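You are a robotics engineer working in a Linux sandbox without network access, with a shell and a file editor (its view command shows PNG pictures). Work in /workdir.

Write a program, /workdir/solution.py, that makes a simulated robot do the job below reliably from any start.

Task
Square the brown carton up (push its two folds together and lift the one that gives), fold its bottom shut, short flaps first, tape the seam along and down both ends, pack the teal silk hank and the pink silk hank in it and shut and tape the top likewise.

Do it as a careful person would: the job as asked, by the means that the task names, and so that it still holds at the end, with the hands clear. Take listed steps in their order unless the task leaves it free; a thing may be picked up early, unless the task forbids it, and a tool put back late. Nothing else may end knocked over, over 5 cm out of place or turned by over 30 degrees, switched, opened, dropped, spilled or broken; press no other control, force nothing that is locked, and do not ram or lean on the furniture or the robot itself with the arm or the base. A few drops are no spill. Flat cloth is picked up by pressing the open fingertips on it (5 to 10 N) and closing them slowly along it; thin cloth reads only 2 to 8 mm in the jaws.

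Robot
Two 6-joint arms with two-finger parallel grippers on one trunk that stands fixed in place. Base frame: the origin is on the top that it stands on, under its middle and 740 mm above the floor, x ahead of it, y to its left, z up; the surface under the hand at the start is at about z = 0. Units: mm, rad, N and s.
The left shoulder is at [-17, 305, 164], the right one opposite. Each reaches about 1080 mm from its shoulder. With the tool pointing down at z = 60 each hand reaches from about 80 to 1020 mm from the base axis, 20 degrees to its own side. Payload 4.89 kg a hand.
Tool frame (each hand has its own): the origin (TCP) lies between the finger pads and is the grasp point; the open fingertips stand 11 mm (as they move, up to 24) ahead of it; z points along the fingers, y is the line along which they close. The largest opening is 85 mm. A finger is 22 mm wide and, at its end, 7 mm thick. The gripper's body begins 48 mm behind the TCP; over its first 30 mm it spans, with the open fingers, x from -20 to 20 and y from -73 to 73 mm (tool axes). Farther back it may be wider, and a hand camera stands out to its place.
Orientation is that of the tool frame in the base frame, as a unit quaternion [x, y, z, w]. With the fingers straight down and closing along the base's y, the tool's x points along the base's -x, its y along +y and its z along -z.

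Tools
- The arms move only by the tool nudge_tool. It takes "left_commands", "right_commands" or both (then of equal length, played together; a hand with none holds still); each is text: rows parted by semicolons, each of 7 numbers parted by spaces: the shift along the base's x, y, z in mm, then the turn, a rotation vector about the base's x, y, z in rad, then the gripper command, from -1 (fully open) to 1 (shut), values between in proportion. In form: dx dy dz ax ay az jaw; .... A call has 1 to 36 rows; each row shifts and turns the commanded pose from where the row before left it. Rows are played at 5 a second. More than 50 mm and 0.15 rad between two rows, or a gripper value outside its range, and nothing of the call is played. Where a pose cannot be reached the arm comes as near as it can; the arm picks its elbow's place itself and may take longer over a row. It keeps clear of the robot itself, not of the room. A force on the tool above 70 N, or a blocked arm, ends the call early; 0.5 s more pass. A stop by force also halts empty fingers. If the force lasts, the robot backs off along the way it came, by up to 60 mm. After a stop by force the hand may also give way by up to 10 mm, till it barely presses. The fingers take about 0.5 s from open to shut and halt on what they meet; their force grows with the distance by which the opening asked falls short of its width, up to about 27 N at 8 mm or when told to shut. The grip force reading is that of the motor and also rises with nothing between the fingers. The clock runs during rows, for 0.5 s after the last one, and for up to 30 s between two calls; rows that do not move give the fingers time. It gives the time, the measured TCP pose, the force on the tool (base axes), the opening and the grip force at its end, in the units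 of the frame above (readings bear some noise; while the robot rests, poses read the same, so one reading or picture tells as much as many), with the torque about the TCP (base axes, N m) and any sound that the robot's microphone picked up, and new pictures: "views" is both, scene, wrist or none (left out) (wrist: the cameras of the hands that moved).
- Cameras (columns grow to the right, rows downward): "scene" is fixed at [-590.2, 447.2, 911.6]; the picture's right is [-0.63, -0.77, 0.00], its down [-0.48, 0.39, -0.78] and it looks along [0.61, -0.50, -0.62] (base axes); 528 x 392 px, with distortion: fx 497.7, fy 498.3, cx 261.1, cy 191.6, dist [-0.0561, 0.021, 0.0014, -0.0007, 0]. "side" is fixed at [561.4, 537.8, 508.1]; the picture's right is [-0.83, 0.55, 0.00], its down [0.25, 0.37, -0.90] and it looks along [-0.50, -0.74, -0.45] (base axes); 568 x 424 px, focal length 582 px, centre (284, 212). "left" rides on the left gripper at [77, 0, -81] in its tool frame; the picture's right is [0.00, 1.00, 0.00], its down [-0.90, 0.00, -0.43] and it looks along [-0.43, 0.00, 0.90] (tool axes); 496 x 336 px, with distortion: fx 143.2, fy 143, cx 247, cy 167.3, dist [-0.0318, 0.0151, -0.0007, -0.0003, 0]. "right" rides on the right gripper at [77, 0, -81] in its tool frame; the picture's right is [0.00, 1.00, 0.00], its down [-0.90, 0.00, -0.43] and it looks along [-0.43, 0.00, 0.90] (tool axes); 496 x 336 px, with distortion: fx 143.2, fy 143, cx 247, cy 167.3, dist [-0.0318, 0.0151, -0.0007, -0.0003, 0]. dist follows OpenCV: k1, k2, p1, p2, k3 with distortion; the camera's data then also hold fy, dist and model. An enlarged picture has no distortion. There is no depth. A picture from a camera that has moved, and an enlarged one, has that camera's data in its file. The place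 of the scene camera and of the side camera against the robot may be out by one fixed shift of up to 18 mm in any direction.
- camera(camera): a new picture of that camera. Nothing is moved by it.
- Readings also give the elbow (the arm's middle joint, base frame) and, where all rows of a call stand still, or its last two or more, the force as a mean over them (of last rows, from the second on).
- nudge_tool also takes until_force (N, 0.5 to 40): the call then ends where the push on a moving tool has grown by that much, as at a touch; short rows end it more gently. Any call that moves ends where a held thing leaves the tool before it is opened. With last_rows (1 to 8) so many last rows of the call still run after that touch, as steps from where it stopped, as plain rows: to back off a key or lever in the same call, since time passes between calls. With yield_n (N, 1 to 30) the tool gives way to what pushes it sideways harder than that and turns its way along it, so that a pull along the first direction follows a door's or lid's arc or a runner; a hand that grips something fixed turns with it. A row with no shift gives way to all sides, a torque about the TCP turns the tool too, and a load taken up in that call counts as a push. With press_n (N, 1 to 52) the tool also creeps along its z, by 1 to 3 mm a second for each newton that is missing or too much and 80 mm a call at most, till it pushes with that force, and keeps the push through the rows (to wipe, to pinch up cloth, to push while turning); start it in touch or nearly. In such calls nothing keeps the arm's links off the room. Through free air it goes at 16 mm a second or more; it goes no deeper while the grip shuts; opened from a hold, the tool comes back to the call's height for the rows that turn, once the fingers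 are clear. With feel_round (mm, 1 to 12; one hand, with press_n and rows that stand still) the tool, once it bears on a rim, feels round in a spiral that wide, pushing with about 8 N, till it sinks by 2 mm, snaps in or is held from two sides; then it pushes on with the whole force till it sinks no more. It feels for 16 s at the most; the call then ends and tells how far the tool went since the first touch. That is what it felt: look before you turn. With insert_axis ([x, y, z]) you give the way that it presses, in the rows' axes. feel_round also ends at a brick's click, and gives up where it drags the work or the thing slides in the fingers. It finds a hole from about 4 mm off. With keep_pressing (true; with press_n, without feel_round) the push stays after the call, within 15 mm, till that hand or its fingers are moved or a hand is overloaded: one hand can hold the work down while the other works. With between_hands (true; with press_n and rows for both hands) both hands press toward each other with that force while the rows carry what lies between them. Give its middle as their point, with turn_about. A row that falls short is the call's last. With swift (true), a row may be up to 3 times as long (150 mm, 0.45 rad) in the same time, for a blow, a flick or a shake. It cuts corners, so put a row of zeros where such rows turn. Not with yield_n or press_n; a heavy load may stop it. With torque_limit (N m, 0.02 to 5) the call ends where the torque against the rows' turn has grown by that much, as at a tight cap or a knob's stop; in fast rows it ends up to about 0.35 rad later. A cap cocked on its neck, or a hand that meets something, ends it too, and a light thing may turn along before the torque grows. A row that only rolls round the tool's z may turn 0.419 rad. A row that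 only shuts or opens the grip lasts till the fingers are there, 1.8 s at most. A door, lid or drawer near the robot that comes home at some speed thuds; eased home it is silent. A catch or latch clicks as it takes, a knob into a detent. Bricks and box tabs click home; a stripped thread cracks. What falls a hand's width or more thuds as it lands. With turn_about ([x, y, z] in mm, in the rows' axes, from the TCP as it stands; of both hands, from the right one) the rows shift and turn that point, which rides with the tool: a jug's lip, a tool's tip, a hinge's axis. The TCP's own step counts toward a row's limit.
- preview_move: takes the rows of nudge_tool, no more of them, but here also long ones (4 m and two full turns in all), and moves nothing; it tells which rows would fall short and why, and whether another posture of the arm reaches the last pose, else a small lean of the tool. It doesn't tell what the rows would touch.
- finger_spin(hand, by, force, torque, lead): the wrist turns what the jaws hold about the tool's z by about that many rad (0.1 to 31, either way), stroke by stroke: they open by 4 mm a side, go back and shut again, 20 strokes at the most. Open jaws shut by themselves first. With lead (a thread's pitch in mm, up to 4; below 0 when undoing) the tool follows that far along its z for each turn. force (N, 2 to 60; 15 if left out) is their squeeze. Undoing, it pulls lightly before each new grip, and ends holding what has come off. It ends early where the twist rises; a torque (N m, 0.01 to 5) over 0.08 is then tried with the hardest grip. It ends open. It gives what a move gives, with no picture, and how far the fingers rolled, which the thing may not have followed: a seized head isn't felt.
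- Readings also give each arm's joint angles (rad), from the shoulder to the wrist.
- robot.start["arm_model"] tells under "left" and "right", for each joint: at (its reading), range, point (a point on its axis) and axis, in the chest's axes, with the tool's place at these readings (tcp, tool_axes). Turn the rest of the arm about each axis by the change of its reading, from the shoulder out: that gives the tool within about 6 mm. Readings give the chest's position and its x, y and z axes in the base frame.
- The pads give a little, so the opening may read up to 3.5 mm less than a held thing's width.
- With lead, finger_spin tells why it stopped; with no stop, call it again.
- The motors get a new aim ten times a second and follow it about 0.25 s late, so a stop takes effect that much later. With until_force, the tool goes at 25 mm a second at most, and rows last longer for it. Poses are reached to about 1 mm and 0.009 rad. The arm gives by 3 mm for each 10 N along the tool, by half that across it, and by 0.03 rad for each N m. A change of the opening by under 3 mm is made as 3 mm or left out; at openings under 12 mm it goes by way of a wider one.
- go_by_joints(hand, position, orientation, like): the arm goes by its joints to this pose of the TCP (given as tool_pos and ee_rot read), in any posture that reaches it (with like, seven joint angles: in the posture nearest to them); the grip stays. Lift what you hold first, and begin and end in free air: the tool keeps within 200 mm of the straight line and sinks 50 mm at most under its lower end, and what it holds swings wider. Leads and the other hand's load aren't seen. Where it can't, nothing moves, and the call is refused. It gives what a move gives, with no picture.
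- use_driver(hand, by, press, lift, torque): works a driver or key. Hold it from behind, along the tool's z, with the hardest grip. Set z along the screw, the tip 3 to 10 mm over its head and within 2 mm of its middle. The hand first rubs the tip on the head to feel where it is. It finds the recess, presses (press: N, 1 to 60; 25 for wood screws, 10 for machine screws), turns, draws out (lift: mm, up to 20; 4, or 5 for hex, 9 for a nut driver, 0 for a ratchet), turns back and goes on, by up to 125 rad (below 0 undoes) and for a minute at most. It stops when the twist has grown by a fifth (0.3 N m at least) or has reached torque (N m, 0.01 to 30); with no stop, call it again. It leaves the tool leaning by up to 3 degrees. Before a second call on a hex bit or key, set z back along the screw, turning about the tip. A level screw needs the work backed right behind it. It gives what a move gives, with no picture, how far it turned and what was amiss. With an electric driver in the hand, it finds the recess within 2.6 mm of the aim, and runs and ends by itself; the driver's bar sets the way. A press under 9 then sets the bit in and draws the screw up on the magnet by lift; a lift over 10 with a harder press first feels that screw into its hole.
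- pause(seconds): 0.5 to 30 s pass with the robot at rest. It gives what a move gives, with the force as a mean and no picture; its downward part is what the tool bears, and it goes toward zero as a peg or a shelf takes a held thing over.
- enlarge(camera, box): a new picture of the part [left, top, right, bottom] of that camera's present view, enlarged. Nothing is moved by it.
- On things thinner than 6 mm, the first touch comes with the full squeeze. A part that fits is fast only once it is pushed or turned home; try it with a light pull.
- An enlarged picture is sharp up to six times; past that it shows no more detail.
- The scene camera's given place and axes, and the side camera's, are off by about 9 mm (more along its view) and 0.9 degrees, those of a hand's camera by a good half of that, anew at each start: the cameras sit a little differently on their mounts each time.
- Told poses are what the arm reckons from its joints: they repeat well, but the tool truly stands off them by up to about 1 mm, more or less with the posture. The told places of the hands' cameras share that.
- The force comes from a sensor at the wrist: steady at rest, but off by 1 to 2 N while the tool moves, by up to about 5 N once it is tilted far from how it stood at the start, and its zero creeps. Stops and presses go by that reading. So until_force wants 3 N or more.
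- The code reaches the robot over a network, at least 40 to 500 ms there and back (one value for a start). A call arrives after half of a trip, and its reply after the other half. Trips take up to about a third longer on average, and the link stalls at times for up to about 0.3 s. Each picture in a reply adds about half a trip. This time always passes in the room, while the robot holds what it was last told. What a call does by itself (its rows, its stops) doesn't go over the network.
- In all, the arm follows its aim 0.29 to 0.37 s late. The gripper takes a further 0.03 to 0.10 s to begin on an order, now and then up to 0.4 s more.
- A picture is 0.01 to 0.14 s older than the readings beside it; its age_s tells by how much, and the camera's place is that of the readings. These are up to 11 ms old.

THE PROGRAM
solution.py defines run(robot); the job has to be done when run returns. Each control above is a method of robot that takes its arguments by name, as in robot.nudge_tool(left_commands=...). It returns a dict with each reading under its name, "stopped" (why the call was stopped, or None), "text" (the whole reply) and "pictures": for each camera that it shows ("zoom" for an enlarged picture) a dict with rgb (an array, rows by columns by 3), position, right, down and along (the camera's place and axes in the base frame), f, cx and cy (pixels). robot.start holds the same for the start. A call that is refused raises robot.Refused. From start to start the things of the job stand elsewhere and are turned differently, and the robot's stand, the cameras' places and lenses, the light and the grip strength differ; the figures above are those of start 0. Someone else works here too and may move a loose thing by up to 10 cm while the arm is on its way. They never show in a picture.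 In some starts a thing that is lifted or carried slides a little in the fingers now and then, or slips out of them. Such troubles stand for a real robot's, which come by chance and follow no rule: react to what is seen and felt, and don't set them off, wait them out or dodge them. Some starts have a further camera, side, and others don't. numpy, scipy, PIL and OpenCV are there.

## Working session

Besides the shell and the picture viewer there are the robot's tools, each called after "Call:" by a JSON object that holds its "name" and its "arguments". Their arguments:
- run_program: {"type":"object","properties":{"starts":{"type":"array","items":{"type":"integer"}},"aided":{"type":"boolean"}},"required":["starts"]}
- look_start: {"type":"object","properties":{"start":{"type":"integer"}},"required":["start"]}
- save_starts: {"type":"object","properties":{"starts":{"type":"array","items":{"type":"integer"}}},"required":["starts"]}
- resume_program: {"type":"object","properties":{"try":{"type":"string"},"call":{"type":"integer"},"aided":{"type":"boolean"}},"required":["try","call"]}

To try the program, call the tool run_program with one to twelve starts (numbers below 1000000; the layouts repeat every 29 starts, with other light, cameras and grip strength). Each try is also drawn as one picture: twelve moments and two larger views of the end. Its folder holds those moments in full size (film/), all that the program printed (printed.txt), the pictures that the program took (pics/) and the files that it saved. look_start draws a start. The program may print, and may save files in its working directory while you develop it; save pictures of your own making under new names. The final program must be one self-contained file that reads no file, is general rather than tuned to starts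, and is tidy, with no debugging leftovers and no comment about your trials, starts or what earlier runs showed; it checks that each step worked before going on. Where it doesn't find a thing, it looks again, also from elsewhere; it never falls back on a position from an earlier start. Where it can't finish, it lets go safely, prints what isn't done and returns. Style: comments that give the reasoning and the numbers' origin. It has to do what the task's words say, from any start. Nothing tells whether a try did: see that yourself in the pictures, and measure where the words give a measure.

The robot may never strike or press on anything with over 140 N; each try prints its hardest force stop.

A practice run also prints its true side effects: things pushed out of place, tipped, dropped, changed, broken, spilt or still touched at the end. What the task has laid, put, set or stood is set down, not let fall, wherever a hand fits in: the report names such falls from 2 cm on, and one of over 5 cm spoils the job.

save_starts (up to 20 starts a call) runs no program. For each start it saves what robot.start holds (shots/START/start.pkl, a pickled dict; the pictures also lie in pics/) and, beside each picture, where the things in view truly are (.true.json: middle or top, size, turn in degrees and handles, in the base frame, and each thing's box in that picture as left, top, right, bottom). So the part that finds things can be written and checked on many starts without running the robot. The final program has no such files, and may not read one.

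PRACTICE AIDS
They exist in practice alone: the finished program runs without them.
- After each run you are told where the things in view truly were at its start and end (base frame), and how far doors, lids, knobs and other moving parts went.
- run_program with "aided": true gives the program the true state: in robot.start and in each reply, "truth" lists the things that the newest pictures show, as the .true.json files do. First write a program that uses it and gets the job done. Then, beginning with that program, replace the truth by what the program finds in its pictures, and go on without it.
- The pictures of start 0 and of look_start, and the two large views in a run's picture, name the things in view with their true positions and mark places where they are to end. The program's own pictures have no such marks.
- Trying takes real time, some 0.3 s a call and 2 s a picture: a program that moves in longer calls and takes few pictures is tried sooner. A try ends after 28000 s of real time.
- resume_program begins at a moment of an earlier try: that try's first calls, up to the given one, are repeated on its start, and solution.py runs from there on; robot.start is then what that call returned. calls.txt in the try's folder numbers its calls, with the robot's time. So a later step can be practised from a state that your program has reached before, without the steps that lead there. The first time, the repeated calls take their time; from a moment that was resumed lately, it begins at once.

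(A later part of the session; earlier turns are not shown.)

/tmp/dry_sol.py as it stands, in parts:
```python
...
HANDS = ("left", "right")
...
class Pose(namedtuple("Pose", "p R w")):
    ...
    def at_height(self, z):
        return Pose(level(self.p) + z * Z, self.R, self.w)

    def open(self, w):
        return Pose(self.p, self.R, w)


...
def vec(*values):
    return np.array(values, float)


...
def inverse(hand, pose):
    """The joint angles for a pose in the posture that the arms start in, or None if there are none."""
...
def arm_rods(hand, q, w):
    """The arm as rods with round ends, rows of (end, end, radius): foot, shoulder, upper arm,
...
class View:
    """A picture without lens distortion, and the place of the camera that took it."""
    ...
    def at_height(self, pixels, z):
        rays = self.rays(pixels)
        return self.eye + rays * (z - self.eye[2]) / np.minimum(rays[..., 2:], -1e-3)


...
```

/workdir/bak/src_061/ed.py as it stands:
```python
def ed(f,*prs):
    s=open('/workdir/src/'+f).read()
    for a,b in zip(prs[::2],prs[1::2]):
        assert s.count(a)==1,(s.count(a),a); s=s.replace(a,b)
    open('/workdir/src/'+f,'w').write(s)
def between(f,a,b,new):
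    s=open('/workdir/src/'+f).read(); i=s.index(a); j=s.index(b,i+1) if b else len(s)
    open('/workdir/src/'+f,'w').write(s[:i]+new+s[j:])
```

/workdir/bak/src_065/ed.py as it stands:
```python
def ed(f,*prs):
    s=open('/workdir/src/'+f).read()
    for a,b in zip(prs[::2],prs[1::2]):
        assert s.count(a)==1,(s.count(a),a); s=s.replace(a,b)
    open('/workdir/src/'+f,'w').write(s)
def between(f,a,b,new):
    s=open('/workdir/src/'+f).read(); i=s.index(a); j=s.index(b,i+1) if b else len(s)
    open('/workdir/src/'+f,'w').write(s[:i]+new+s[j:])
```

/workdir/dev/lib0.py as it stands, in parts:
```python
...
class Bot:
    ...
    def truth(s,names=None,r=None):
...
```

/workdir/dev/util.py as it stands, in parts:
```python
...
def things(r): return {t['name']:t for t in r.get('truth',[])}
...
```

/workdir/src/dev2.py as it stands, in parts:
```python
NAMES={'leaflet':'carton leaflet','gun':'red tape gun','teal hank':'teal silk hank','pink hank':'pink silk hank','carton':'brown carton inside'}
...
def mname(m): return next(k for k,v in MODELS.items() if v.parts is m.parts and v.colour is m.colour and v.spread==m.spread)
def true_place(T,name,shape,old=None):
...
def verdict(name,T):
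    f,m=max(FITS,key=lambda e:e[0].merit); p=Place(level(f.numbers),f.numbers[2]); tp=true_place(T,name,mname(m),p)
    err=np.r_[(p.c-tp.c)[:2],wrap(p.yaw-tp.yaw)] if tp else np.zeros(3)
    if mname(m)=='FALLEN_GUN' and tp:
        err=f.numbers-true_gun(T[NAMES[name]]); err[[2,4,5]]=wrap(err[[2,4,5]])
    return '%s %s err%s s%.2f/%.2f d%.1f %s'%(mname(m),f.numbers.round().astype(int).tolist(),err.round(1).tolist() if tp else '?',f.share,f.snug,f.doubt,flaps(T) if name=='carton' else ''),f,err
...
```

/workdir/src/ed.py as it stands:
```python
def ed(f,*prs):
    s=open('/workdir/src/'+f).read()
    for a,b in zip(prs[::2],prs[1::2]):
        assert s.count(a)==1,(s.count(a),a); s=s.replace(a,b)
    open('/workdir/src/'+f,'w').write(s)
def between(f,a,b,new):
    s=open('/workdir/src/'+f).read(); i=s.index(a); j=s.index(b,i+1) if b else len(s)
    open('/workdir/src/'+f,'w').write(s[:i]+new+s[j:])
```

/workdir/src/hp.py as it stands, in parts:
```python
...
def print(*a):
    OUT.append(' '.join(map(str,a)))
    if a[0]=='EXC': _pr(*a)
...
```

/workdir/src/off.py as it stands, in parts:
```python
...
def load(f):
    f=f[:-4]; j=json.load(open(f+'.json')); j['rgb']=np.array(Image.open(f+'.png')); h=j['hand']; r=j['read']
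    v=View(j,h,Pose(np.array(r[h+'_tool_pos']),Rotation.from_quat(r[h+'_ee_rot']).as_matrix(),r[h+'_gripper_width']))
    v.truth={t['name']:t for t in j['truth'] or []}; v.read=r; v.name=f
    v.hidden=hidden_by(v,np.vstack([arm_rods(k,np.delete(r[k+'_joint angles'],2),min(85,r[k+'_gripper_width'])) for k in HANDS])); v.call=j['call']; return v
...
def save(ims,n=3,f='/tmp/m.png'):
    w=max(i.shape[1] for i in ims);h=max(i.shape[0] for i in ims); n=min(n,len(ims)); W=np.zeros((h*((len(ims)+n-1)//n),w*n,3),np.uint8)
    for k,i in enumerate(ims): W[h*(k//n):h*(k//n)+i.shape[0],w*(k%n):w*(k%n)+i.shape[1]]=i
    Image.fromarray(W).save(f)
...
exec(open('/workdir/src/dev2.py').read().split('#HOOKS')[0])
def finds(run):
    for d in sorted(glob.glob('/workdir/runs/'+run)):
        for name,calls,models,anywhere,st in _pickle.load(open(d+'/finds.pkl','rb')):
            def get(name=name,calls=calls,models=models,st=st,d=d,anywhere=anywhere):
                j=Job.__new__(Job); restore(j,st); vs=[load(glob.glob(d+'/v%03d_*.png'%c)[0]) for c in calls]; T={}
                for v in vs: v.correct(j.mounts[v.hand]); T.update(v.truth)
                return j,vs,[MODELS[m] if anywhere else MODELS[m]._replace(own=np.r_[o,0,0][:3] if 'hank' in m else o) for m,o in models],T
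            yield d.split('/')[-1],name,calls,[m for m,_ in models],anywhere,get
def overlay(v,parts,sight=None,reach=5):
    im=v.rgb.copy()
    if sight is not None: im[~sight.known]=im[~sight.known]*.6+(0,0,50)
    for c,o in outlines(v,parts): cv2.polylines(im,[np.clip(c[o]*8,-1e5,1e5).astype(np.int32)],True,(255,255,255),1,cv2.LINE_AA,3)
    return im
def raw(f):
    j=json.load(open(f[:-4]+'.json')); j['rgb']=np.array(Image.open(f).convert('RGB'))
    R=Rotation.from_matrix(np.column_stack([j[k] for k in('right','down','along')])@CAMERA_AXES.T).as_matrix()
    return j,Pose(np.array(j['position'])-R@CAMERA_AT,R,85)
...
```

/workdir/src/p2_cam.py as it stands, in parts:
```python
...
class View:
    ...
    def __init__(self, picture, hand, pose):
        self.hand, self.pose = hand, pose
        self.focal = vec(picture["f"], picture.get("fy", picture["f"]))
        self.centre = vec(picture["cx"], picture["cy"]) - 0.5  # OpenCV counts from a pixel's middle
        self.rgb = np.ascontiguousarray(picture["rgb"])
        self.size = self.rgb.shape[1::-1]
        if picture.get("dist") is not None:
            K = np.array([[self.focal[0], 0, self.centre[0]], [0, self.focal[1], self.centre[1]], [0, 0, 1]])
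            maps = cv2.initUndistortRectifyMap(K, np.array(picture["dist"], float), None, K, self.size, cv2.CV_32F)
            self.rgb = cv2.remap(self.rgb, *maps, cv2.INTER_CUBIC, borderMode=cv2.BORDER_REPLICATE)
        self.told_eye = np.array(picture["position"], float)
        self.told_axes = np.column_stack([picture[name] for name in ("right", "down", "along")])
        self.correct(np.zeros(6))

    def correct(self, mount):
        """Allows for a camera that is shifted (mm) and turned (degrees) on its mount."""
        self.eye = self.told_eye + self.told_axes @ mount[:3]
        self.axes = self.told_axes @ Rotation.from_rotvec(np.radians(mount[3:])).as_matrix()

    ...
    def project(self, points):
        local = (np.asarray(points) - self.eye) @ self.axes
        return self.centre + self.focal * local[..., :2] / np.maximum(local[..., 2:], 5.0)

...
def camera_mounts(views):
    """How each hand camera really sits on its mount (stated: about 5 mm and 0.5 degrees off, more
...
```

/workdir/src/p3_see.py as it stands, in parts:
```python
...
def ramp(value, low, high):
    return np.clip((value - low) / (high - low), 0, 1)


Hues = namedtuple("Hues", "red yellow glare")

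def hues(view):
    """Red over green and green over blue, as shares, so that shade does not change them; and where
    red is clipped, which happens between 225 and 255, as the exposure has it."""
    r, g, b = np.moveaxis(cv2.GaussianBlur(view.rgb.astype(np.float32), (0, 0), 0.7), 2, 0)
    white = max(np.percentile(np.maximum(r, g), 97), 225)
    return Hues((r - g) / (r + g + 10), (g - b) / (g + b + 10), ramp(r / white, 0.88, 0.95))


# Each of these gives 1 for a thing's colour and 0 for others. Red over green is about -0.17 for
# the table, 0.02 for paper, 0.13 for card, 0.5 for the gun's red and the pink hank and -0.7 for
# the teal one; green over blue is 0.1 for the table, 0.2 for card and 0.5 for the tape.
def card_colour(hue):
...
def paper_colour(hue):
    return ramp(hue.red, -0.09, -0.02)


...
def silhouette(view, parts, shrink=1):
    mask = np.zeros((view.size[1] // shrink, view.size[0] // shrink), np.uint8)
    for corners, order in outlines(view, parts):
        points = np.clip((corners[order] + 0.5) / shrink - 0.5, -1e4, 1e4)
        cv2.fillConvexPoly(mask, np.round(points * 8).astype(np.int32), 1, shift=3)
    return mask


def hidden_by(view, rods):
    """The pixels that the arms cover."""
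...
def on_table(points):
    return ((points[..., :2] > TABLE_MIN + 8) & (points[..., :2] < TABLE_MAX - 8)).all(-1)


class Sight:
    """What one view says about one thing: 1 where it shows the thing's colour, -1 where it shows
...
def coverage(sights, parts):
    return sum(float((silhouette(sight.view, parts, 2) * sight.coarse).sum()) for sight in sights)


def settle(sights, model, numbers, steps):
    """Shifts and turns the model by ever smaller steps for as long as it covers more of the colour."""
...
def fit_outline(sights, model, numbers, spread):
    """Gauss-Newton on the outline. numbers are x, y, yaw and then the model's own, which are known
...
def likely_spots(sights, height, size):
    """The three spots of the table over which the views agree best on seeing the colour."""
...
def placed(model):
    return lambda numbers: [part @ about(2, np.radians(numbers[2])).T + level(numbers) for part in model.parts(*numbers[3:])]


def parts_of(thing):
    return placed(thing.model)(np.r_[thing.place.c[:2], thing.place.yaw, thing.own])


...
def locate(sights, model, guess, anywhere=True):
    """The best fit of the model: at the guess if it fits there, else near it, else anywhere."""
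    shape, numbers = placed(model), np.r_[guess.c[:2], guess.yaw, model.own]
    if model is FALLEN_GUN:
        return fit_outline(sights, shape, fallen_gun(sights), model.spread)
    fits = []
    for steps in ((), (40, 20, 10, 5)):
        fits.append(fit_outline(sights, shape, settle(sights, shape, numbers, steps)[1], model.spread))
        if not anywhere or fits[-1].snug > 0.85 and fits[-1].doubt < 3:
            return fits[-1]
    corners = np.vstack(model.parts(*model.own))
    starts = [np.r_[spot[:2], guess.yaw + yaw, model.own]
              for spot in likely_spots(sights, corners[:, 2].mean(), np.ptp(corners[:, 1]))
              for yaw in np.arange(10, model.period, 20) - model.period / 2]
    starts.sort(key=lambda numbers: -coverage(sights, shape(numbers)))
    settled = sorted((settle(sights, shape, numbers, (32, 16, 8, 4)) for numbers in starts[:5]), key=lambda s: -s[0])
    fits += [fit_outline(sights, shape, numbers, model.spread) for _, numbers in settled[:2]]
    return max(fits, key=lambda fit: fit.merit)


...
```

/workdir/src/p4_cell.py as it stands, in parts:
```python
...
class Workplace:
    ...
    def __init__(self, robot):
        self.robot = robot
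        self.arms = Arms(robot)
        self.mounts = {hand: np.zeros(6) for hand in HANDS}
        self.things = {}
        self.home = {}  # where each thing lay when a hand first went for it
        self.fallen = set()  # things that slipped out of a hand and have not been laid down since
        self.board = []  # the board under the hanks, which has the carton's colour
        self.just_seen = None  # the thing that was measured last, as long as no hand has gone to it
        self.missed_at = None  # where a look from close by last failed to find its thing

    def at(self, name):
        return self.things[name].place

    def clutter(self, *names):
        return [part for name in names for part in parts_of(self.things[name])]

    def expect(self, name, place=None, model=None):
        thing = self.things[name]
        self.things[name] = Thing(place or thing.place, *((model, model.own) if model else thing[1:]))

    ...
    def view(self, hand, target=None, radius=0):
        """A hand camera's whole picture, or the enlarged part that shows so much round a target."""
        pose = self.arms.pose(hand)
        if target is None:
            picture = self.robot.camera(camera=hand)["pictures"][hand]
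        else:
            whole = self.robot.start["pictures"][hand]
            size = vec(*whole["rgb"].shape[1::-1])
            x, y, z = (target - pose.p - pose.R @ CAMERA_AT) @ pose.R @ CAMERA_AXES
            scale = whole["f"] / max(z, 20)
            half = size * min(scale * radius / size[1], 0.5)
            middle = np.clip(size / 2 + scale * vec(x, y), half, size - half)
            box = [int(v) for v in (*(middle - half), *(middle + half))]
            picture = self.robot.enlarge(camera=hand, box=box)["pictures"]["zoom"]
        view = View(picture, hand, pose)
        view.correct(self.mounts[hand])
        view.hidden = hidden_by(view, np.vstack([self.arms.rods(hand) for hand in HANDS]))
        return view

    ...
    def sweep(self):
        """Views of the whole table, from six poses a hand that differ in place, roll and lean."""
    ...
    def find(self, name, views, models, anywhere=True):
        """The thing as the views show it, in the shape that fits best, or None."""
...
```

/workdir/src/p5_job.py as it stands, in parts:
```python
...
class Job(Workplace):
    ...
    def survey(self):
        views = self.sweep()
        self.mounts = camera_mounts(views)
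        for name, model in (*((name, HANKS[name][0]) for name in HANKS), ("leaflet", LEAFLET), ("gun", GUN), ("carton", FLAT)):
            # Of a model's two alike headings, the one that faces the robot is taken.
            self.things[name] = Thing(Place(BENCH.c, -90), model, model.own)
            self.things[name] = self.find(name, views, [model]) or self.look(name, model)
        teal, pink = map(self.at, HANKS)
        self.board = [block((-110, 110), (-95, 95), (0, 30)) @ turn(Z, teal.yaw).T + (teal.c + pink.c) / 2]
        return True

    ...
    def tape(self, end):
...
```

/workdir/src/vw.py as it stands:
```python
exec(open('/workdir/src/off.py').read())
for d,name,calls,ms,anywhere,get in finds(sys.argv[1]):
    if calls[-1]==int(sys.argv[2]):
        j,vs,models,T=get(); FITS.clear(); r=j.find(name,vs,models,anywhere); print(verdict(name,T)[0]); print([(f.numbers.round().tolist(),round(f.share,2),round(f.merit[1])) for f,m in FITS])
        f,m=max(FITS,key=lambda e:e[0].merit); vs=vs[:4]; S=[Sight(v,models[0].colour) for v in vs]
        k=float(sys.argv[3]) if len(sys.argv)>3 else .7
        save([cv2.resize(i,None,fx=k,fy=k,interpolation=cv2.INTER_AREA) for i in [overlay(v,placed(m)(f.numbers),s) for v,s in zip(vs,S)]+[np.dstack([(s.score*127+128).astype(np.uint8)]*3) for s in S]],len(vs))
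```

View /tmp/m.png

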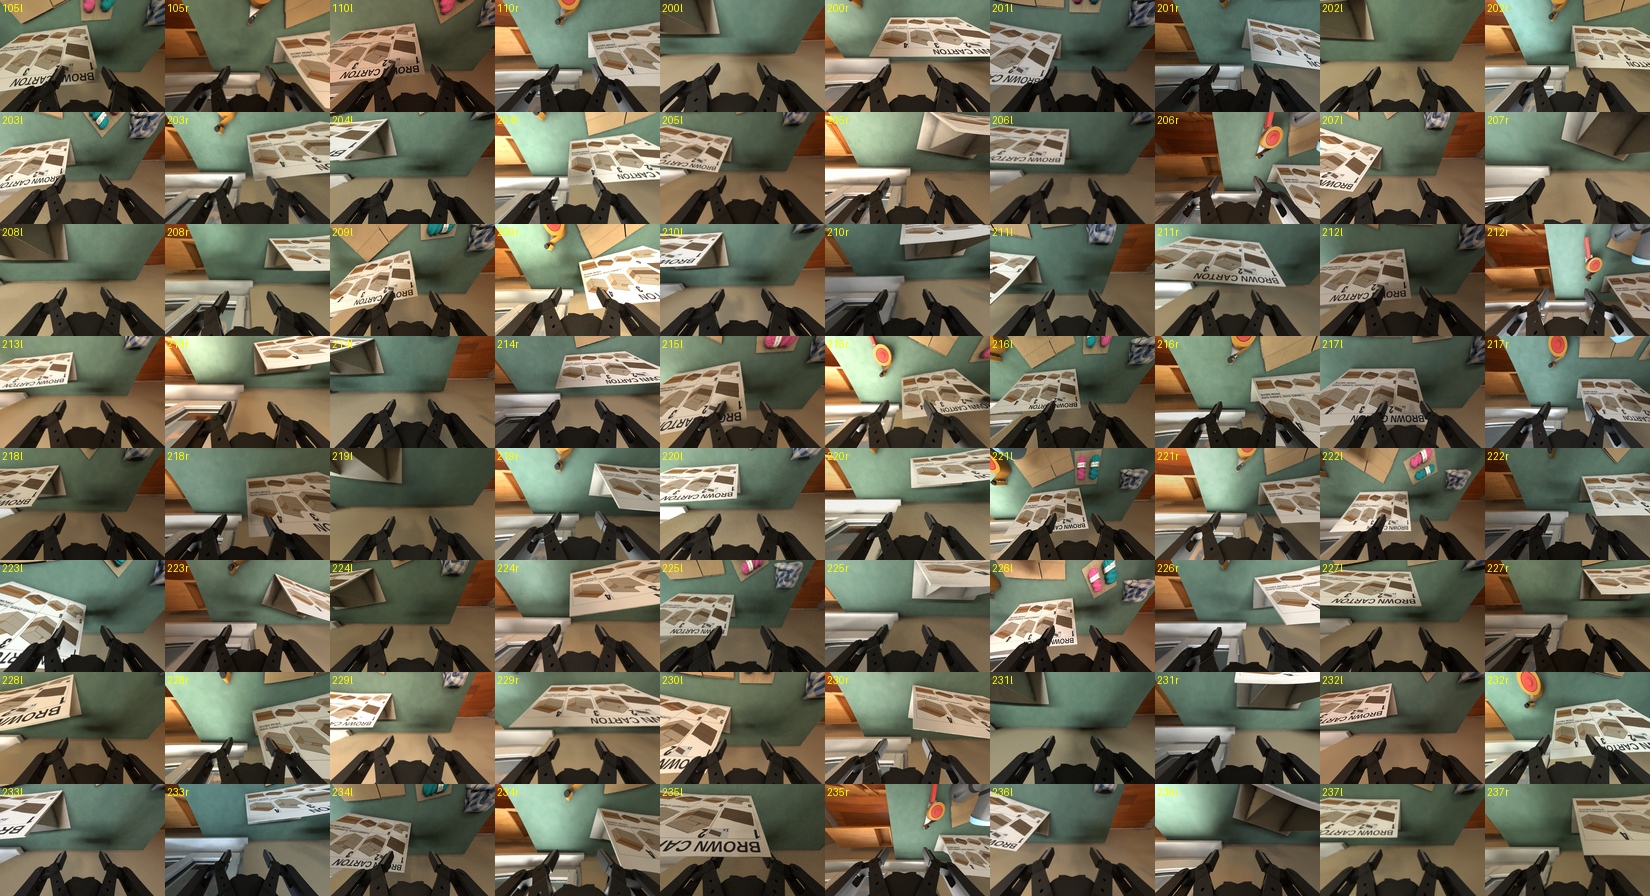

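```bash
cd /workdir/src && cat > cast.py <<'E'
exec(open('/workdir/src/off.py').read())
rows=[]
for d in sorted(glob.glob('/workdir/shots/*'),key=lambda d:int(d[15:])):
    js=[raw(d+'/pics/000_%s.png'%h) for h in HANDS]
    for h,(j,p) in zip(HANDS,js):
        v=View(j,h,p); q=inverse(h,p)
        if q is None: continue
        v.hidden=hidden_by(v,arm_rods(h,q,85))
        m=on_table(v.at_height(v.pixels,0))&~v.hidden&(v.rgb.max(2)<220); H=hues(v)
        r,y=H.red[m],H.yellow[m]; lo=np.percentile(r,20); k=r<lo+0.05
        rows.append((int(d[15:]),h=='right',np.median(r[k]),np.median(y[k]),k.mean(),np.median(v.rgb[m][k][:,1])))
R=np.array(rows); print(np.percentile(R[:,2:],[0,2,10,50,90,98,100],axis=0).round(3)); print(R[np.argsort(R[:,2])][[0,1,2,3,-8,-7,-6,-5,-4,-3,-2,-1]].round(3)); print(R[np.argsort(R[:,3])][[0,1,2,-3,-2,-1]].round(3))
for d in sorted(glob.glob('/workdir/runs/074*')):
    vs=[load(f) for f in sorted(glob.glob(d+'/v*sweep.png'))[:12]]; out=[]
    for h in HANDS:
        o=[]
        for v in vs:
            if v.hand!=h: continue
            m=on_table(v.at_height(v.pixels,0))&~v.hidden&(v.rgb.max(2)<220); H=hues(v)
            r,y=H.red[m],H.yellow[m]; lo=np.percentile(r,20); k=r<lo+0.05; o.append((np.median(r[k]),np.median(y[k]),k.mean()))
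        o=np.array(o); out.append('%s r%s y%s k%.2f'%(h[0],o[:,0].round(2),o[:,1].mean().round(2),o[:,2].mean()))
    print(d[-3:],*out)
E
python3 cast.py
```

```text
[[ -0.16   0.02   0.4   63.  ]
 [ -0.13   0.05   0.48  70.74]
 [ -0.11   0.06   0.54  79.7 ]
 [ -0.09   0.09   0.65 109.5 ]
 [ -0.06   0.12   0.77 143.3 ]
 [ -0.04   0.14   0.81 158.26]
 [ -0.     0.15   0.84 182.  ]]
[[233.     1.    -0.16   0.02   0.63 109.  ]
 [  0.     0.    -0.14   0.05   0.67 113.  ]
 [201.     1.    -0.13   0.05   0.64 107.  ]
 [232.     1.    -0.13   0.07   0.65 120.  ]
 [  1.     1.    -0.06   0.12   0.61  82.  ]
 [  1.     0.    -0.05   0.12   0.56  77.  ]
 [229.     0.    -0.05   0.11   0.82 133.  ]
 [  2.     1.    -0.05   0.13   0.61 121.  ]
 [230.     0.    -0.04   0.13   0.71  91.  ]
 [ 24.     0.    -0.04   0.13   0.64  87.  ]
 [232.     0.    -0.04   0.1    0.75  80.  ]
 [110.     0.    -0.     0.15   0.61  77.  ]]
[[233.     1.    -0.16   0.02   0.63 109.  ]
 [217.     1.    -0.12   0.04   0.6  131.  ]
 [ 26.     1.    -0.11   0.04   0.61 105.  ]
 [ 11.     0.    -0.07   0.14   0.74 119.  ]
 [224.     0.    -0.06   0.14   0.7   76.  ]
 [110.     0.    -0.     0.15   0.61  77.  ]]
104 l r[-0.1  -0.11 -0.1  -0.1  -0.1  -0.11] y0.07 k0.67 r r[-0.09 -0.09 -0.1  -0.09 -0.1  -0.09] y0.07 k0.62
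105 l r[-0.08 -0.09 -0.09 -0.09 -0.08 -0.09] y0.12 k0.66 r r[-0.05 -0.04 -0.05 -0.04 -0.05 -0.05] y0.13 k0.55
106 l r[-0.09 -0.11 -0.09 -0.09 -0.09 -0.09] y0.1 k0.65 r r[-0.12 -0.09 -0.12 -0.1  -0.12 -0.11] y0.06 k0.57
107 l r[-0.09 -0.09 -0.08 -0.09 -0.08 -0.09] y0.09 k0.67 r r[-0.11 -0.1  -0.12 -0.1  -0.12 -0.12] y0.08 k0.57
108 l r[-0.09 -0.09 -0.09 -0.09 -0.09 -0.09] y0.07 k0.70 r r[-0.1  -0.09 -0.1  -0.1  -0.1  -0.1 ] y0.07 k0.55
109 l r[-0.07 -0.08 -0.07 -0.07 -0.07 -0.07] y0.09 k0.65 r r[-0.08 -0.08 -0.08 -0.08 -0.08 -0.08] y0.1 k0.63
110 l r[-0.   -0.01 -0.   -0.    0.   -0.01] y0.15 k0.70 r r[-0.1  -0.09 -0.1  -0.09 -0.1  -0.1 ] y0.08 k0.59
111 l r[-0.06 -0.07 -0.06 -0.06 -0.06 -0.06] y0.12 k0.64 r r[-0.09 -0.07 -0.09 -0.08 -0.09 -0.09] y0.11 k0.55
112 l r[-0.08 -0.09 -0.08 -0.08 -0.08 -0.08] y0.09 k0.67 r r[-0.09 -0.08 -0.1  -0.09 -0.1  -0.09] y0.08 k0.57
113 l r[-0.1 -0.1 -0.1 -0.1 -0.1 -0.1] y0.06 k0.66 r r[-0.14 -0.14 -0.14 -0.14 -0.14 -0.14] y0.05 k0.59
```

```bash
cd /workdir/src && cp -r . ../bak/src_074 && python3 - <<'E'
from ed import *
ed('p2_cam.py','''        self.correct(np.zeros(6))

''','''        self.gains = np.ones(3)  # for red, green and blue, to take the colour cast out
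        self.correct(np.zeros(6))

''')
ed('p3_see.py','''def hues(view):
    """Red over green and green over blue, as shares, so that shade does not change them; and where
    red is clipped, which happens between 225 and 255, as the exposure has it."""
    r, g, b = np.moveaxis(cv2.GaussianBlur(view.rgb.astype(np.float32), (0, 0), 0.7), 2, 0)
    white = max(np.percentile(np.maximum(r, g), 97), 225)
    return Hues((r - g) / (r + g + 10), (g - b) / (g + b + 10), ramp(r / white, 0.88, 0.95))
''','''def colour_gains(views):
    """The gains that take one camera's colour cast out. The bare table makes up over half of what
    lies within its edges, is greener than the rest, and has 0.82 as much red and blue as green."""
    rgb = np.vstack([view.rgb[on_table(view.at_height(view.pixels, 0)) & ~view.hidden & (view.rgb.max(2) < 220)]
                     for view in views]) + 1.0
    shares = rgb / rgb[:, 1:2]
    return vec(0.82, 1, 0.82) / np.median(shares[shares[:, 0] <= np.median(shares[:, 0])], axis=0)


def hues(view):
    """Red over green and green over blue, as shares, so that shade does not change them; and where
    red is clipped, which happens between 225 and 255, as the exposure has it."""
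    rgb = cv2.GaussianBlur(view.rgb.astype(np.float32), (0, 0), 0.7)
    white = max(np.percentile(rgb[..., :2].max(2), 97), 225)
    r, g, b = np.moveaxis(rgb * np.float32(view.gains), 2, 0)
    return Hues((r - g) / (r + g + 10), (g - b) / (g + b + 10), ramp(rgb[..., 0] / white, 0.88, 0.95))
''')
ed('p4_cell.py','''        self.things = {}
''','''        self.gains = {hand: np.ones(3) for hand in HANDS}
        self.things = {}
''','''        view.correct(self.mounts[hand])
''','''        view.correct(self.mounts[hand])
        view.gains = self.gains[hand]
''')
ed('p5_job.py','''        self.mounts = camera_mounts(views)
''','''        self.mounts = camera_mounts(views)
        self.gains = {hand: colour_gains([view for view in views if view.hand == hand]) for hand in HANDS}
        for view in views:
            view.gains = self.gains[view.hand]
''')
ed('off.py','''def finds(run):
''','''import functools
@functools.lru_cache(None)
def gains_of(d):
    vs=[load(f) for f in sorted(glob.glob(d+'/v*sweep.png'))[:12] or sorted(glob.glob(d+'/v*_[lr]_*.png'))]
    return {h:colour_gains([v for v in vs if v.hand==h] or vs) for h in HANDS}
def finds(run):
''','''v.correct(j.mounts[v.hand]); T''','''v.correct(j.mounts[v.hand]); v.gains=gains_of(d)[v.hand]; T''')
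E
ls ../runs | grep -E '^06[0-9]' | tr '\n' ' '; python3 vw.py '074*110*' 23 0.7;  python3 - <<'E'
exec(open('/workdir/src/off.py').read())
for d,name,calls,ms,anywhere,get in finds('074*105*'):
    j,vs,models,T=get(); FITS.clear(); r=j.find(name,vs,models,anywhere); print(verdict(name,T)[0],T[NAMES[name]])
    c=vec(*T[NAMES[name]]['centre']); ims=[];sc=[]
    for v in vs:
        s=Sight(v,models[0].colour); u=v.project(c)
        ims.append(cv2.resize(cv2.getRectSubPix(v.rgb,(70,70),tuple(u)),None,fx=2,fy=2)); sc.append(cv2.resize(cv2.getRectSubPix(np.dstack([(s.score*127+128).astype(np.uint8)]*3),(70,70),tuple(u)),None,fx=2,fy=2))
    save(ims+sc,12); break
E
```

```text
060_start4 061_start11 061_start2 061_start4 061_start7 062_start2 063_start2 064_start2 065_start2 066_start100 066_start101 066_start102 066_start103 067_start4 068_start4 069_start4 LEAFLET [460, -253, -84] err[0.9, 1.9, 0.1] s0.95/0.85 d0.4 
[([460.0, -253.0, -84.0], np.float64(0.96), 20915)]
teal hank [263, 123, -103, 29, -1, 5] err[35.1, 38.7, 73.8] s0.46/0.35 d6.7  {'name': 'teal silk hank', 'centre': [228.0, 84.0, 27.0], 'size': [130.0, 48.0, 42.0], 'yaw': 3.0, 'tilt': 0, 'foot_top_z': [6.0, 48.0]}
```

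View /tmp/m.png

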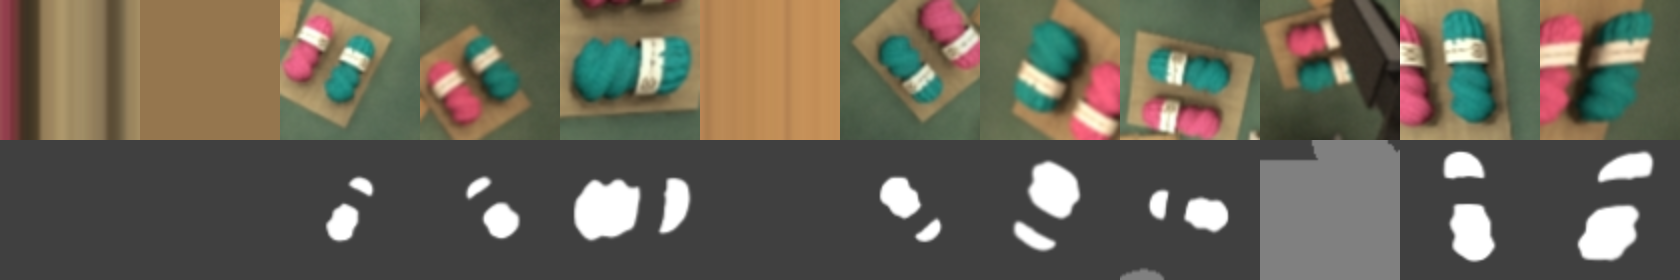

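```bash
cd /workdir/src && python3 - <<'E'
exec(open('/workdir/src/off.py').read())
for d,name,calls,ms,anywhere,get in finds('074*105*'):
    j,vs,models,T=get(); model=models[0]; S=[Sight(v,model.colour) for v in vs]; shape=placed(model)
    print([(v.call,v.truth.get(NAMES[name],{}).get('centre')) for v in vs])
    print(likely_spots(S,27,50)); n=np.r_[228,84,3,model.own]; print(coverage(S,shape(n)),fit_outline(S,shape,n,model.spread))
    print([round(coverage([s],shape(n))) for s in S])
    break
E
cat ../runs/074_start105/log.txt | head -40 | cut -c1-150
```

```text
[(3, [228.0, 84.0, 27.0]), (4, [228.0, 84.0, 27.0]), (6, [228.0, 84.0, 27.0]), (7, [228.0, 84.0, 27.0]), (9, [228.0, 84.0, 27.0]), (10, [228.0, 84.0, 27.0]), (12, [228.0, 84.0, 27.0]), (13, [228.0, 84.0, 27.0]), (15, [228.0, 84.0, 27.0]), (16, [228.0, 84.0, 27.0]), (18, [228.0, 84.0, 27.0]), (19, [228.0, 84.0, 27.0])]
[array([260.,  84.,  27.]), array([180.,  84.,  27.]), array([220., 116.,  27.])]
747.6808967590332 Fit(numbers=array([228.5 ,  84.4 ,   2.76,  30.8 ,  -1.14,   0.97]), share=np.float64(0.8142857142857143), snug=np.float64(0.7619047619047619), doubt=1.2420983134673118, merit=(np.True_, np.float64(1340.519594283331)))
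[0, 0, 38, 39, 192, 0, 58, 103, 58, 0, 119, 140]
0:survey#1
#2 4.1 attempt:1812/survey:1273 l[-0.1  0.7 -0.2] w85 r[ 0.4 -0.3  0.8] w85 
#5 7.4 attempt:1812/survey:1273 l[-0.4 -1.3  0.6] w85 r[-0.7  2.1  0.4] w85 
#8 10.9 attempt:1812/survey:1273 l[ 0.2 -0.2  0.7] w85 r[-0.4  0.1  0.7] w85 
#11 14.0 attempt:1812/survey:1273 l[0.2 0.2 0.6] w85 r[-0.7 -0.5  1.2] w85 
#14 21.1 attempt:1812/survey:1273 l[ 0.2  0.2 -1.5] w85 r[-0.6  0.5 -1.1] w85 
#17 24.9 attempt:1812/survey:1273 l[-0.5 -0.8 -0.1] w85 r[-0.3  0.8 -0.5] w85 
  look#19 NONE teal hank [274, 119, -125, 32, 0, 3] err[45.6, 34.6, 51.6] s0.41/0.31 d7.1 
#20 33.5 attempt:1812/survey:1278 l[-0.9 -0.1  0.4] w85 r[-0.3  0.7  2.5] w85 
  look#22 NONE teal hank [660, 165, -110, 27, 0, 1] err[432.0, 81.0, 67.0] s0.00/0.00 d774.6 
#23 37.2 attempt:1812/survey:1278 l[-0.1  0.1  1.2] w85 r[-0.3 -1.4  1.7] w85 
  look#25 NONE teal hank [700, 5, -90, 27, 0, 1] err[472.0, -79.0, 87.0] s0.00/0.00 d774.6 
#26 41.5 attempt:1812/survey:1278 l[ 0.3  0.  -0.2] w85 r[-0.3 -0.1  1. ] w85 
#29 44.8 attempt:1812/survey:1278 l[-1.  -1.   1.2] w85 r[-0.4  1.7  0.2] w85 
#32 48.3 attempt:1812/survey:1278 l[-0.5 -0.8  0. ] w85 r[0.2 0.5 0.2] w85 
#35 51.4 attempt:1812/survey:1278 l[-0.6  0.8  0.3] w85 r[-0.1 -0.4  0.3] w85 
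#38 58.5 attempt:1812/survey:1278 l[-0.7 -0.3 -0.8] w85 r[0.2 0.  0.2] w85 
#41 62.1 attempt:1812/survey:1278 l[-0.4 -0.6  0. ] w85 r[-0.6  0.7  0. ] w85 
  look#43 NONE teal hank [282, 109, -145, 32, -1, 2] err[54.0, 24.5, 32.5] s0.42/0.31 d6.6 
  TROUBLE#43 Trouble('the teal hank is nowhere to be seen') [('survey', 1278)]
#44 65.0 attempt:1812/back_off:1792 l[-0.4 -0.1 -0.1] w85 
#45 66.3 attempt:1812/back_off:1792 r[-0.4  0.9 -0.2] w85 
#46 68.5 attempt:1812/survey:1273 l[-0.5  0.8 -0.4] w85 r[-0.2 -1.   0.6] w85 
#49 71.8 attempt:1812/survey:1273 l[-0.6 -1.   0.9] w85 r[-0.5  1.3  0.4] w85 
#52 75.3 attempt:1812/survey:1273 l[-0.3  0.   0.3] w85 r[-0.2  0.7  0.4] w85 
#55 78.4 attempt:1812/survey:1273 l[0.2 0.7 0.6] w85 r[-0.2  0.   0. ] w85 
#58 85.5 attempt:1812/survey:1273 l[-0.6 -0.1 -0.5] w85 r[-0.5  0.  -1.4] w85 
#61 89.2 attempt:1812/survey:1273 l[-0.6 -0.9  0.7] w85 r[-0.4  0.5  0. ] w85 
  look#63 NONE teal hank [280, 112, -139, 31, -1, 2] err[51.9, 27.9, 38.3] s0.42/0.30 d6.6 
#64 96.9 attempt:1812/survey:1278 l[-0.1  0.6  0.5] w85 r[-1.   0.   2.4] w85 
  look#66 NONE teal hank [660, 165, -110, 27, 0, 1] err[432.0, 81.0, 67.0] s0.00/0.00 d774.6 
#67 100.5 attempt:1812/survey:1278 l[-0.9 -0.2  0.8] w85 r[ 0.1 -1.7  1.7] w85 
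  look#69 NONE teal hank [700, 5, -90, 27, 0, 1] err[472.0, -79.0, 87.0] s0.00/0.00 d774.6 
#70 104.8 attempt:1812/survey:1278 l[-0.2  1.   0.4] w85 r[-0.1 -0.2  0.5] w85 
#73 108.0 attempt:1812/survey:1278 l[-0.4 -0.9  1.2] w85 r[ 0.1  1.8 -0.1] w85 
#76 111.5 attempt:1812/survey:1278 l[ 0.3 -0.4  0.3] w85 r[-0.6  0.8  0.1] w85 
#79 114.5 attempt:1812/survey:1278 l[0.2 0.4 0.7] w85 r[ 0.1 -0.2  0.7] w85 
#82 121.7 attempt:1812/survey:1278 l[-0.2 -0.3 -0.6] w85 r[ 0.2  0.  -1.1] w85 
#85 125.3 attempt:1812/survey:1278 l[-0.4 -0.4  0. ] w85 r[-0.8  0.6 -0.5] w85 
  look#87  teal hank [228, 84, -177, 30, 1, 1] err[-0.1, 0.3, -0.2] s0.81/0.76 d1.3 
```

```bash
cd /workdir/src && python3 - <<'E'
exec(open('/workdir/src/off.py').read())
for d,name,calls,ms,anywhere,get in finds('074*105*'):
    j,vs,models,T=get(); model=models[0]; S=[Sight(v,model.colour) for v in vs]; shape=placed(model); guess=j.at(name)
    starts = [np.r_[spot[:2], guess.yaw + yaw, model.own] for spot in likely_spots(S, 27,50) for yaw in np.arange(10, model.period, 20) - model.period / 2]
    starts.sort(key=lambda numbers: -coverage(S, shape(numbers)))
    for n in starts[:8]: print(n,coverage(S,shape(n)),settle(S,shape,n,(32,16,8,4)))
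    n=vec(263,123,-103,29,-1,5);print([round(coverage([s],shape(n))) for s in S])
    k=np.argmax([round(coverage([s],shape(n))) for s in S]); save([overlay(vs[k],shape(n),S[k]),np.dstack([(S[k].score*127+128).astype(np.uint8)]*3)])
    break
E
```

```text
[ 260.   84. -110.   27.    0.    1.] 209.1768708229065 (235.47015523910522, array([ 260.,  100., -102.,   27.,    0.,    1.]))
[260.  84. -70.  27.   0.   1.] 205.03834533691406 (218.82705402374268, array([260.,  76., -76.,  27.,   0.,   1.]))
[ 260.   84. -130.   27.    0.    1.] 204.1182460784912 (235.47015523910522, array([ 260.,  100., -102.,   27.,    0.,    1.]))
[260.  84. -90.  27.   0.   1.] 194.68747758865356 (218.82705402374268, array([260.,  76., -76.,  27.,   0.,   1.]))
[ 260.   84. -150.   27.    0.    1.] 191.76686668395996 (235.47015523910522, array([ 260.,  100., -102.,   27.,    0.,    1.]))
[ 260.   84. -170.   27.    0.    1.] 190.14154243469238 (749.8704719543457, array([ 228.,   84., -178.,   27.,    0.,    1.]))
[260.  84. -50.  27.   0.   1.] 167.23403358459473 (235.47015523910522, array([ 260.,  100., -102.,   27.,    0.,    1.]))
[260.  84. -10.  27.   0.   1.] 160.85544395446777 (749.8704719543457, array([228.,  84.,   2.,  27.,   0.,   1.]))
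[-8, 0, -1, 12, 56, 0, 10, 31, 0, 0, 17, 60]
```

View /tmp/m.png

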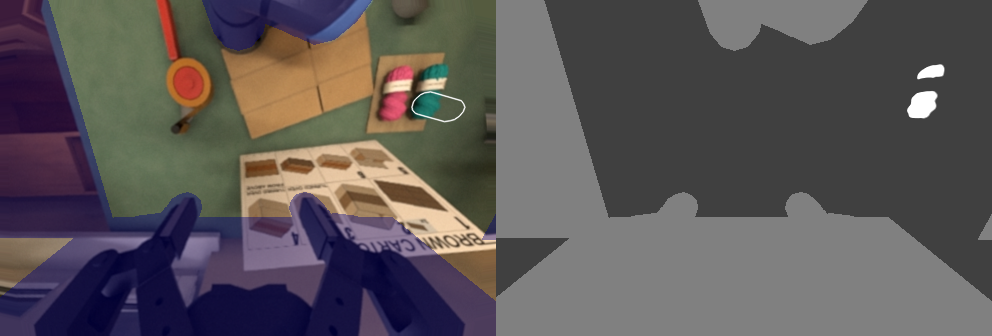

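```bash
cd /workdir/src && python3 - <<'E'
from ed import *
ed('p3_see.py','''    starts.sort(key=lambda numbers: -coverage(sights, shape(numbers)))
    settled = sorted((settle(sights, shape, numbers, (32, 16, 8, 4)) for numbers in starts[:5]), key=lambda s: -s[0])
    fits += [fit_outline(sights, shape, numbers, model.spread) for _, numbers in settled[:2]]
''','''    for steps, kept in (((32,), 5), ((16, 8, 4), 2)):
        settled = sorted((settle(sights, shape, numbers, steps) for numbers in starts), key=lambda entry: -entry[0])
        starts = [numbers for _, numbers in settled[:kept]]
    fits += [fit_outline(sights, shape, numbers, model.spread) for numbers in starts]
''')
E
cat > hist.py <<'E'
exec(open('/workdir/src/off.py').read())
from collections import defaultdict
D=defaultdict(list)
for run in ('074*','061*'):
  for d,name,calls,ms,anywhere,get in finds(run):
    if len(calls)>2 and calls[0]>10 or '110' in d and calls[0]>130: continue
    j,vs,models,T=get(); FITS.clear()
    tp=true_place(T,name,mname(j.things[name].model),j.at(name))
    if tp is None: continue
    j.expect(name,tp); m=j.things[name].model
    r=j.find(name,vs,[m._replace(own=j.things[name].own)],False)
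    if not r: continue
    for v in vs:
        S=Sight(v,m.colour,j.board+j.clutter('leaflet','gun') if name=='carton' else []); H=hues(v); M=silhouette(v,parts_of(r)); K=lambda n:np.ones((n,n),np.uint8)
        k=S.known&on_table(v.at_height(v.pixels,0))
        i=(cv2.erode(M,K(7))>0)&~(cv2.erode(M,K(15))>0)&k; o=(cv2.dilate(M,K(17))>0)&~(cv2.dilate(M,K(9))>0)&k
        if i.sum()<200 or o.sum()<200: continue
        D[name].append([*np.percentile(H.red[i],[15,50,85]),*np.percentile(H.red[o],[15,50,85]),*np.percentile(H.yellow[i],[15,50,85]),*np.percentile(H.yellow[o],[15,50,85])])
for k,v in D.items(): print(k,len(v),'red in | red out | yellow in | yellow out; rows: 3%,50%,97% of views'); print(np.percentile(v,[3,50,97],axis=0).round(2))
E
time python3 hist.py
```

```text
teal hank 198 red in | red out | yellow in | yellow out; rows: 3%,50%,97% of views
[[-0.66 -0.61 -0.04 -0.1  -0.01  0.07  0.    0.01  0.02  0.02  0.1   0.13]
 [-0.62 -0.57  0.02  0.06  0.07  0.08  0.01  0.02  0.07  0.12  0.14  0.15]
 [-0.57  0.01  0.14  0.1   0.11  0.19  0.04  0.08  0.28  0.15  0.19  0.29]]
pink hank 175 red in | red out | yellow in | yellow out; rows: 3%,50%,97% of views
[[ 0.01  0.22  0.39 -0.1  -0.08  0.07 -0.19 -0.17  0.01  0.07  0.1   0.13]
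 [ 0.05  0.39  0.42 -0.05  0.07  0.08 -0.17 -0.16  0.06  0.1   0.13  0.14]
 [ 0.08  0.42  0.45  0.09  0.12  0.16 -0.15  0.03  0.28  0.14  0.18  0.29]]
leaflet 273 red in | red out | yellow in | yellow out; rows: 3%,50%,97% of views
[[-0.    0.01  0.02 -0.11 -0.1  -0.09  0.04  0.04  0.05  0.05  0.09  0.1 ]
 [ 0.02  0.03  0.04 -0.1  -0.09 -0.08  0.05  0.06  0.08  0.09  0.09  0.11]
 [ 0.03  0.04  0.09 -0.09 -0.07  0.07  0.07  0.08  0.13  0.1   0.11  0.15]]
gun 274 red in | red out | yellow in | yellow out; rows: 3%,50%,97% of views
[[ 0.07  0.17  0.23 -0.11 -0.1  -0.08  0.03  0.08  0.26  0.06  0.07  0.09]
 [ 0.17  0.21  0.43 -0.1  -0.09 -0.06  0.08  0.26  0.39  0.08  0.09  0.1 ]
 [ 0.21  0.39  0.49 -0.08 -0.07  0.02  0.19  0.4   0.45  0.1   0.12  0.14]]
carton 1074 red in | red out | yellow in | yellow out; rows: 3%,50%,97% of views
[[-0.03  0.09  0.1  -0.11 -0.1  -0.09  0.11  0.17  0.18  0.07  0.08  0.09]
 [ 0.1   0.11  0.13 -0.1  -0.09 -0.08  0.17  0.19  0.22  0.09  0.09  0.11]
 [ 0.12  0.14  0.17 -0.08 -0.07 -0.03  0.23  0.27  0.32  0.1   0.13  0.18]]
real	6m29.497s
user	6m13.736s
sys	0m11.261s
```

```bash
cd /workdir/src && python3 - <<'E'
from ed import *
ed('p3_see.py','''Red over green is about -0.17 for
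# the table, 0.02 for paper, 0.13 for card, 0.5 for the gun's red and the pink hank and -0.7 for
# the teal one; green over blue is 0.1 for the table, 0.2 for card and 0.5 for the tape.''','''Red over green is about -0.09 for
# the table, 0.03 for paper, 0.11 for card, 0.4 for the gun's red and the pink hank and -0.6 for
# the teal one; green over blue is 0.09 for the table, 0.2 for card and 0.4 for the tape.''','ramp(hue.red, -0.09, -0.02)','ramp(hue.red, -0.06, 0.01)')
E
python3 vw.py '074*105*' 447 1.0; cp /tmp/m.png /tmp/a.png; grep -h "near.*LEAFLET" ../runs/074*/log.txt | cut -c1-110
```

```text
LEAFLET [626, 326, -90] err[2.8, 0.8, 0.9] s1.00/1.00 d316.2 
[([626.0, 326.0, -90.0], np.float64(1.0), 7914)]
  near#26  LEAFLET [490, -210, -86] err[0.0, -4.4, -0.2] s0.72/0.71 d0.7 
  near#350  LEAFLET [623, 329, -90] err[0.4, 1.3, 0.4] s1.00/1.00 d1.1 
  near#98  LEAFLET [476, -207, -83] err[0.5, -4.0, -0.4] s0.71/0.70 d0.6 
  near#447 NONE LEAFLET [624, 326, -90] err[1.3, 0.8, 1.0] s1.00/1.00 d316.2 
  near#456 NONE LEAFLET [624, 325, -90] err[1.4, 0.5, 1.0] s1.00/1.00 d316.2 
  near#26  LEAFLET [489, -199, -89] err[0.6, -5.1, -0.5] s0.72/0.72 d0.6 
  near#362  LEAFLET [626, 324, -91] err[0.2, 0.4, 0.4] s1.00/1.00 d0.9 
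  near#26  LEAFLET [502, -245, -108] err[1.3, -1.2, 0.3] s0.84/0.81 d0.8 
  near#363 NONE LEAFLET [628, 323, -90] err[2.0, -0.5, 0.6] s1.00/1.00 d316.2 
  near#372 NONE LEAFLET [628, 324, -90] err[1.9, -0.4, 0.5] s1.00/1.00 d316.2 
  near#26  LEAFLET [465, -275, -80] err[2.2, -6.9, -0.5] s0.67/0.66 d0.8 
  near#360 NONE LEAFLET [626, 326, -90] err[2.4, -0.3, 0.0] s1.00/1.00 d316.2 
  near#369 NONE LEAFLET [627, 326, -90] err[2.8, -0.2, 0.0] s1.00/1.00 d316.2 
  near#26  LEAFLET [500, -193, -91] err[-0.8, -2.0, -0.3] s0.72/0.71 d0.7 
  near#362 NONE LEAFLET [622, 326, -90] err[-1.6, 1.7, 1.2] s1.00/1.00 d316.2 
  near#371 NONE LEAFLET [622, 326, -90] err[-1.7, 1.6, 1.1] s1.00/1.00 d316.2 
  near#52 NONE LEAFLET [459, -254, -84] err[-0.3, 1.1, 0.1] s0.00/0.00 d774.6 
  near#87 NONE LEAFLET [459, -254, -84] err[-0.4, 0.9, 0.2] s0.00/0.00 d774.6 
  near#26  LEAFLET [457, -190, -90] err[-0.7, -3.7, -0.4] s0.70/0.69 d0.6 
  near#348  LEAFLET [622, 328, -90] err[-0.5, -0.0, 1.0] s0.88/0.88 d1.2 
  near#26  LEAFLET [480, -252, -78] err[-2.3, -5.5, -0.3] s0.63/0.62 d0.8 
  near#351 NONE LEAFLET [622, 317, -90] err[-1.8, -1.2, 0.7] s1.00/1.00 d316.2 
  near#360 NONE LEAFLET [622, 317, -90] err[-2.0, -0.9, 0.6] s1.00/1.00 d316.2 
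  near#26  LEAFLET [497, -245, -89] err[1.7, -2.7, -0.4] s0.74/0.73 d0.8 
  near#468  LEAFLET [629, 326, -90] err[2.7, 2.4, 0.9] s1.00/1.00 d1.1 
```

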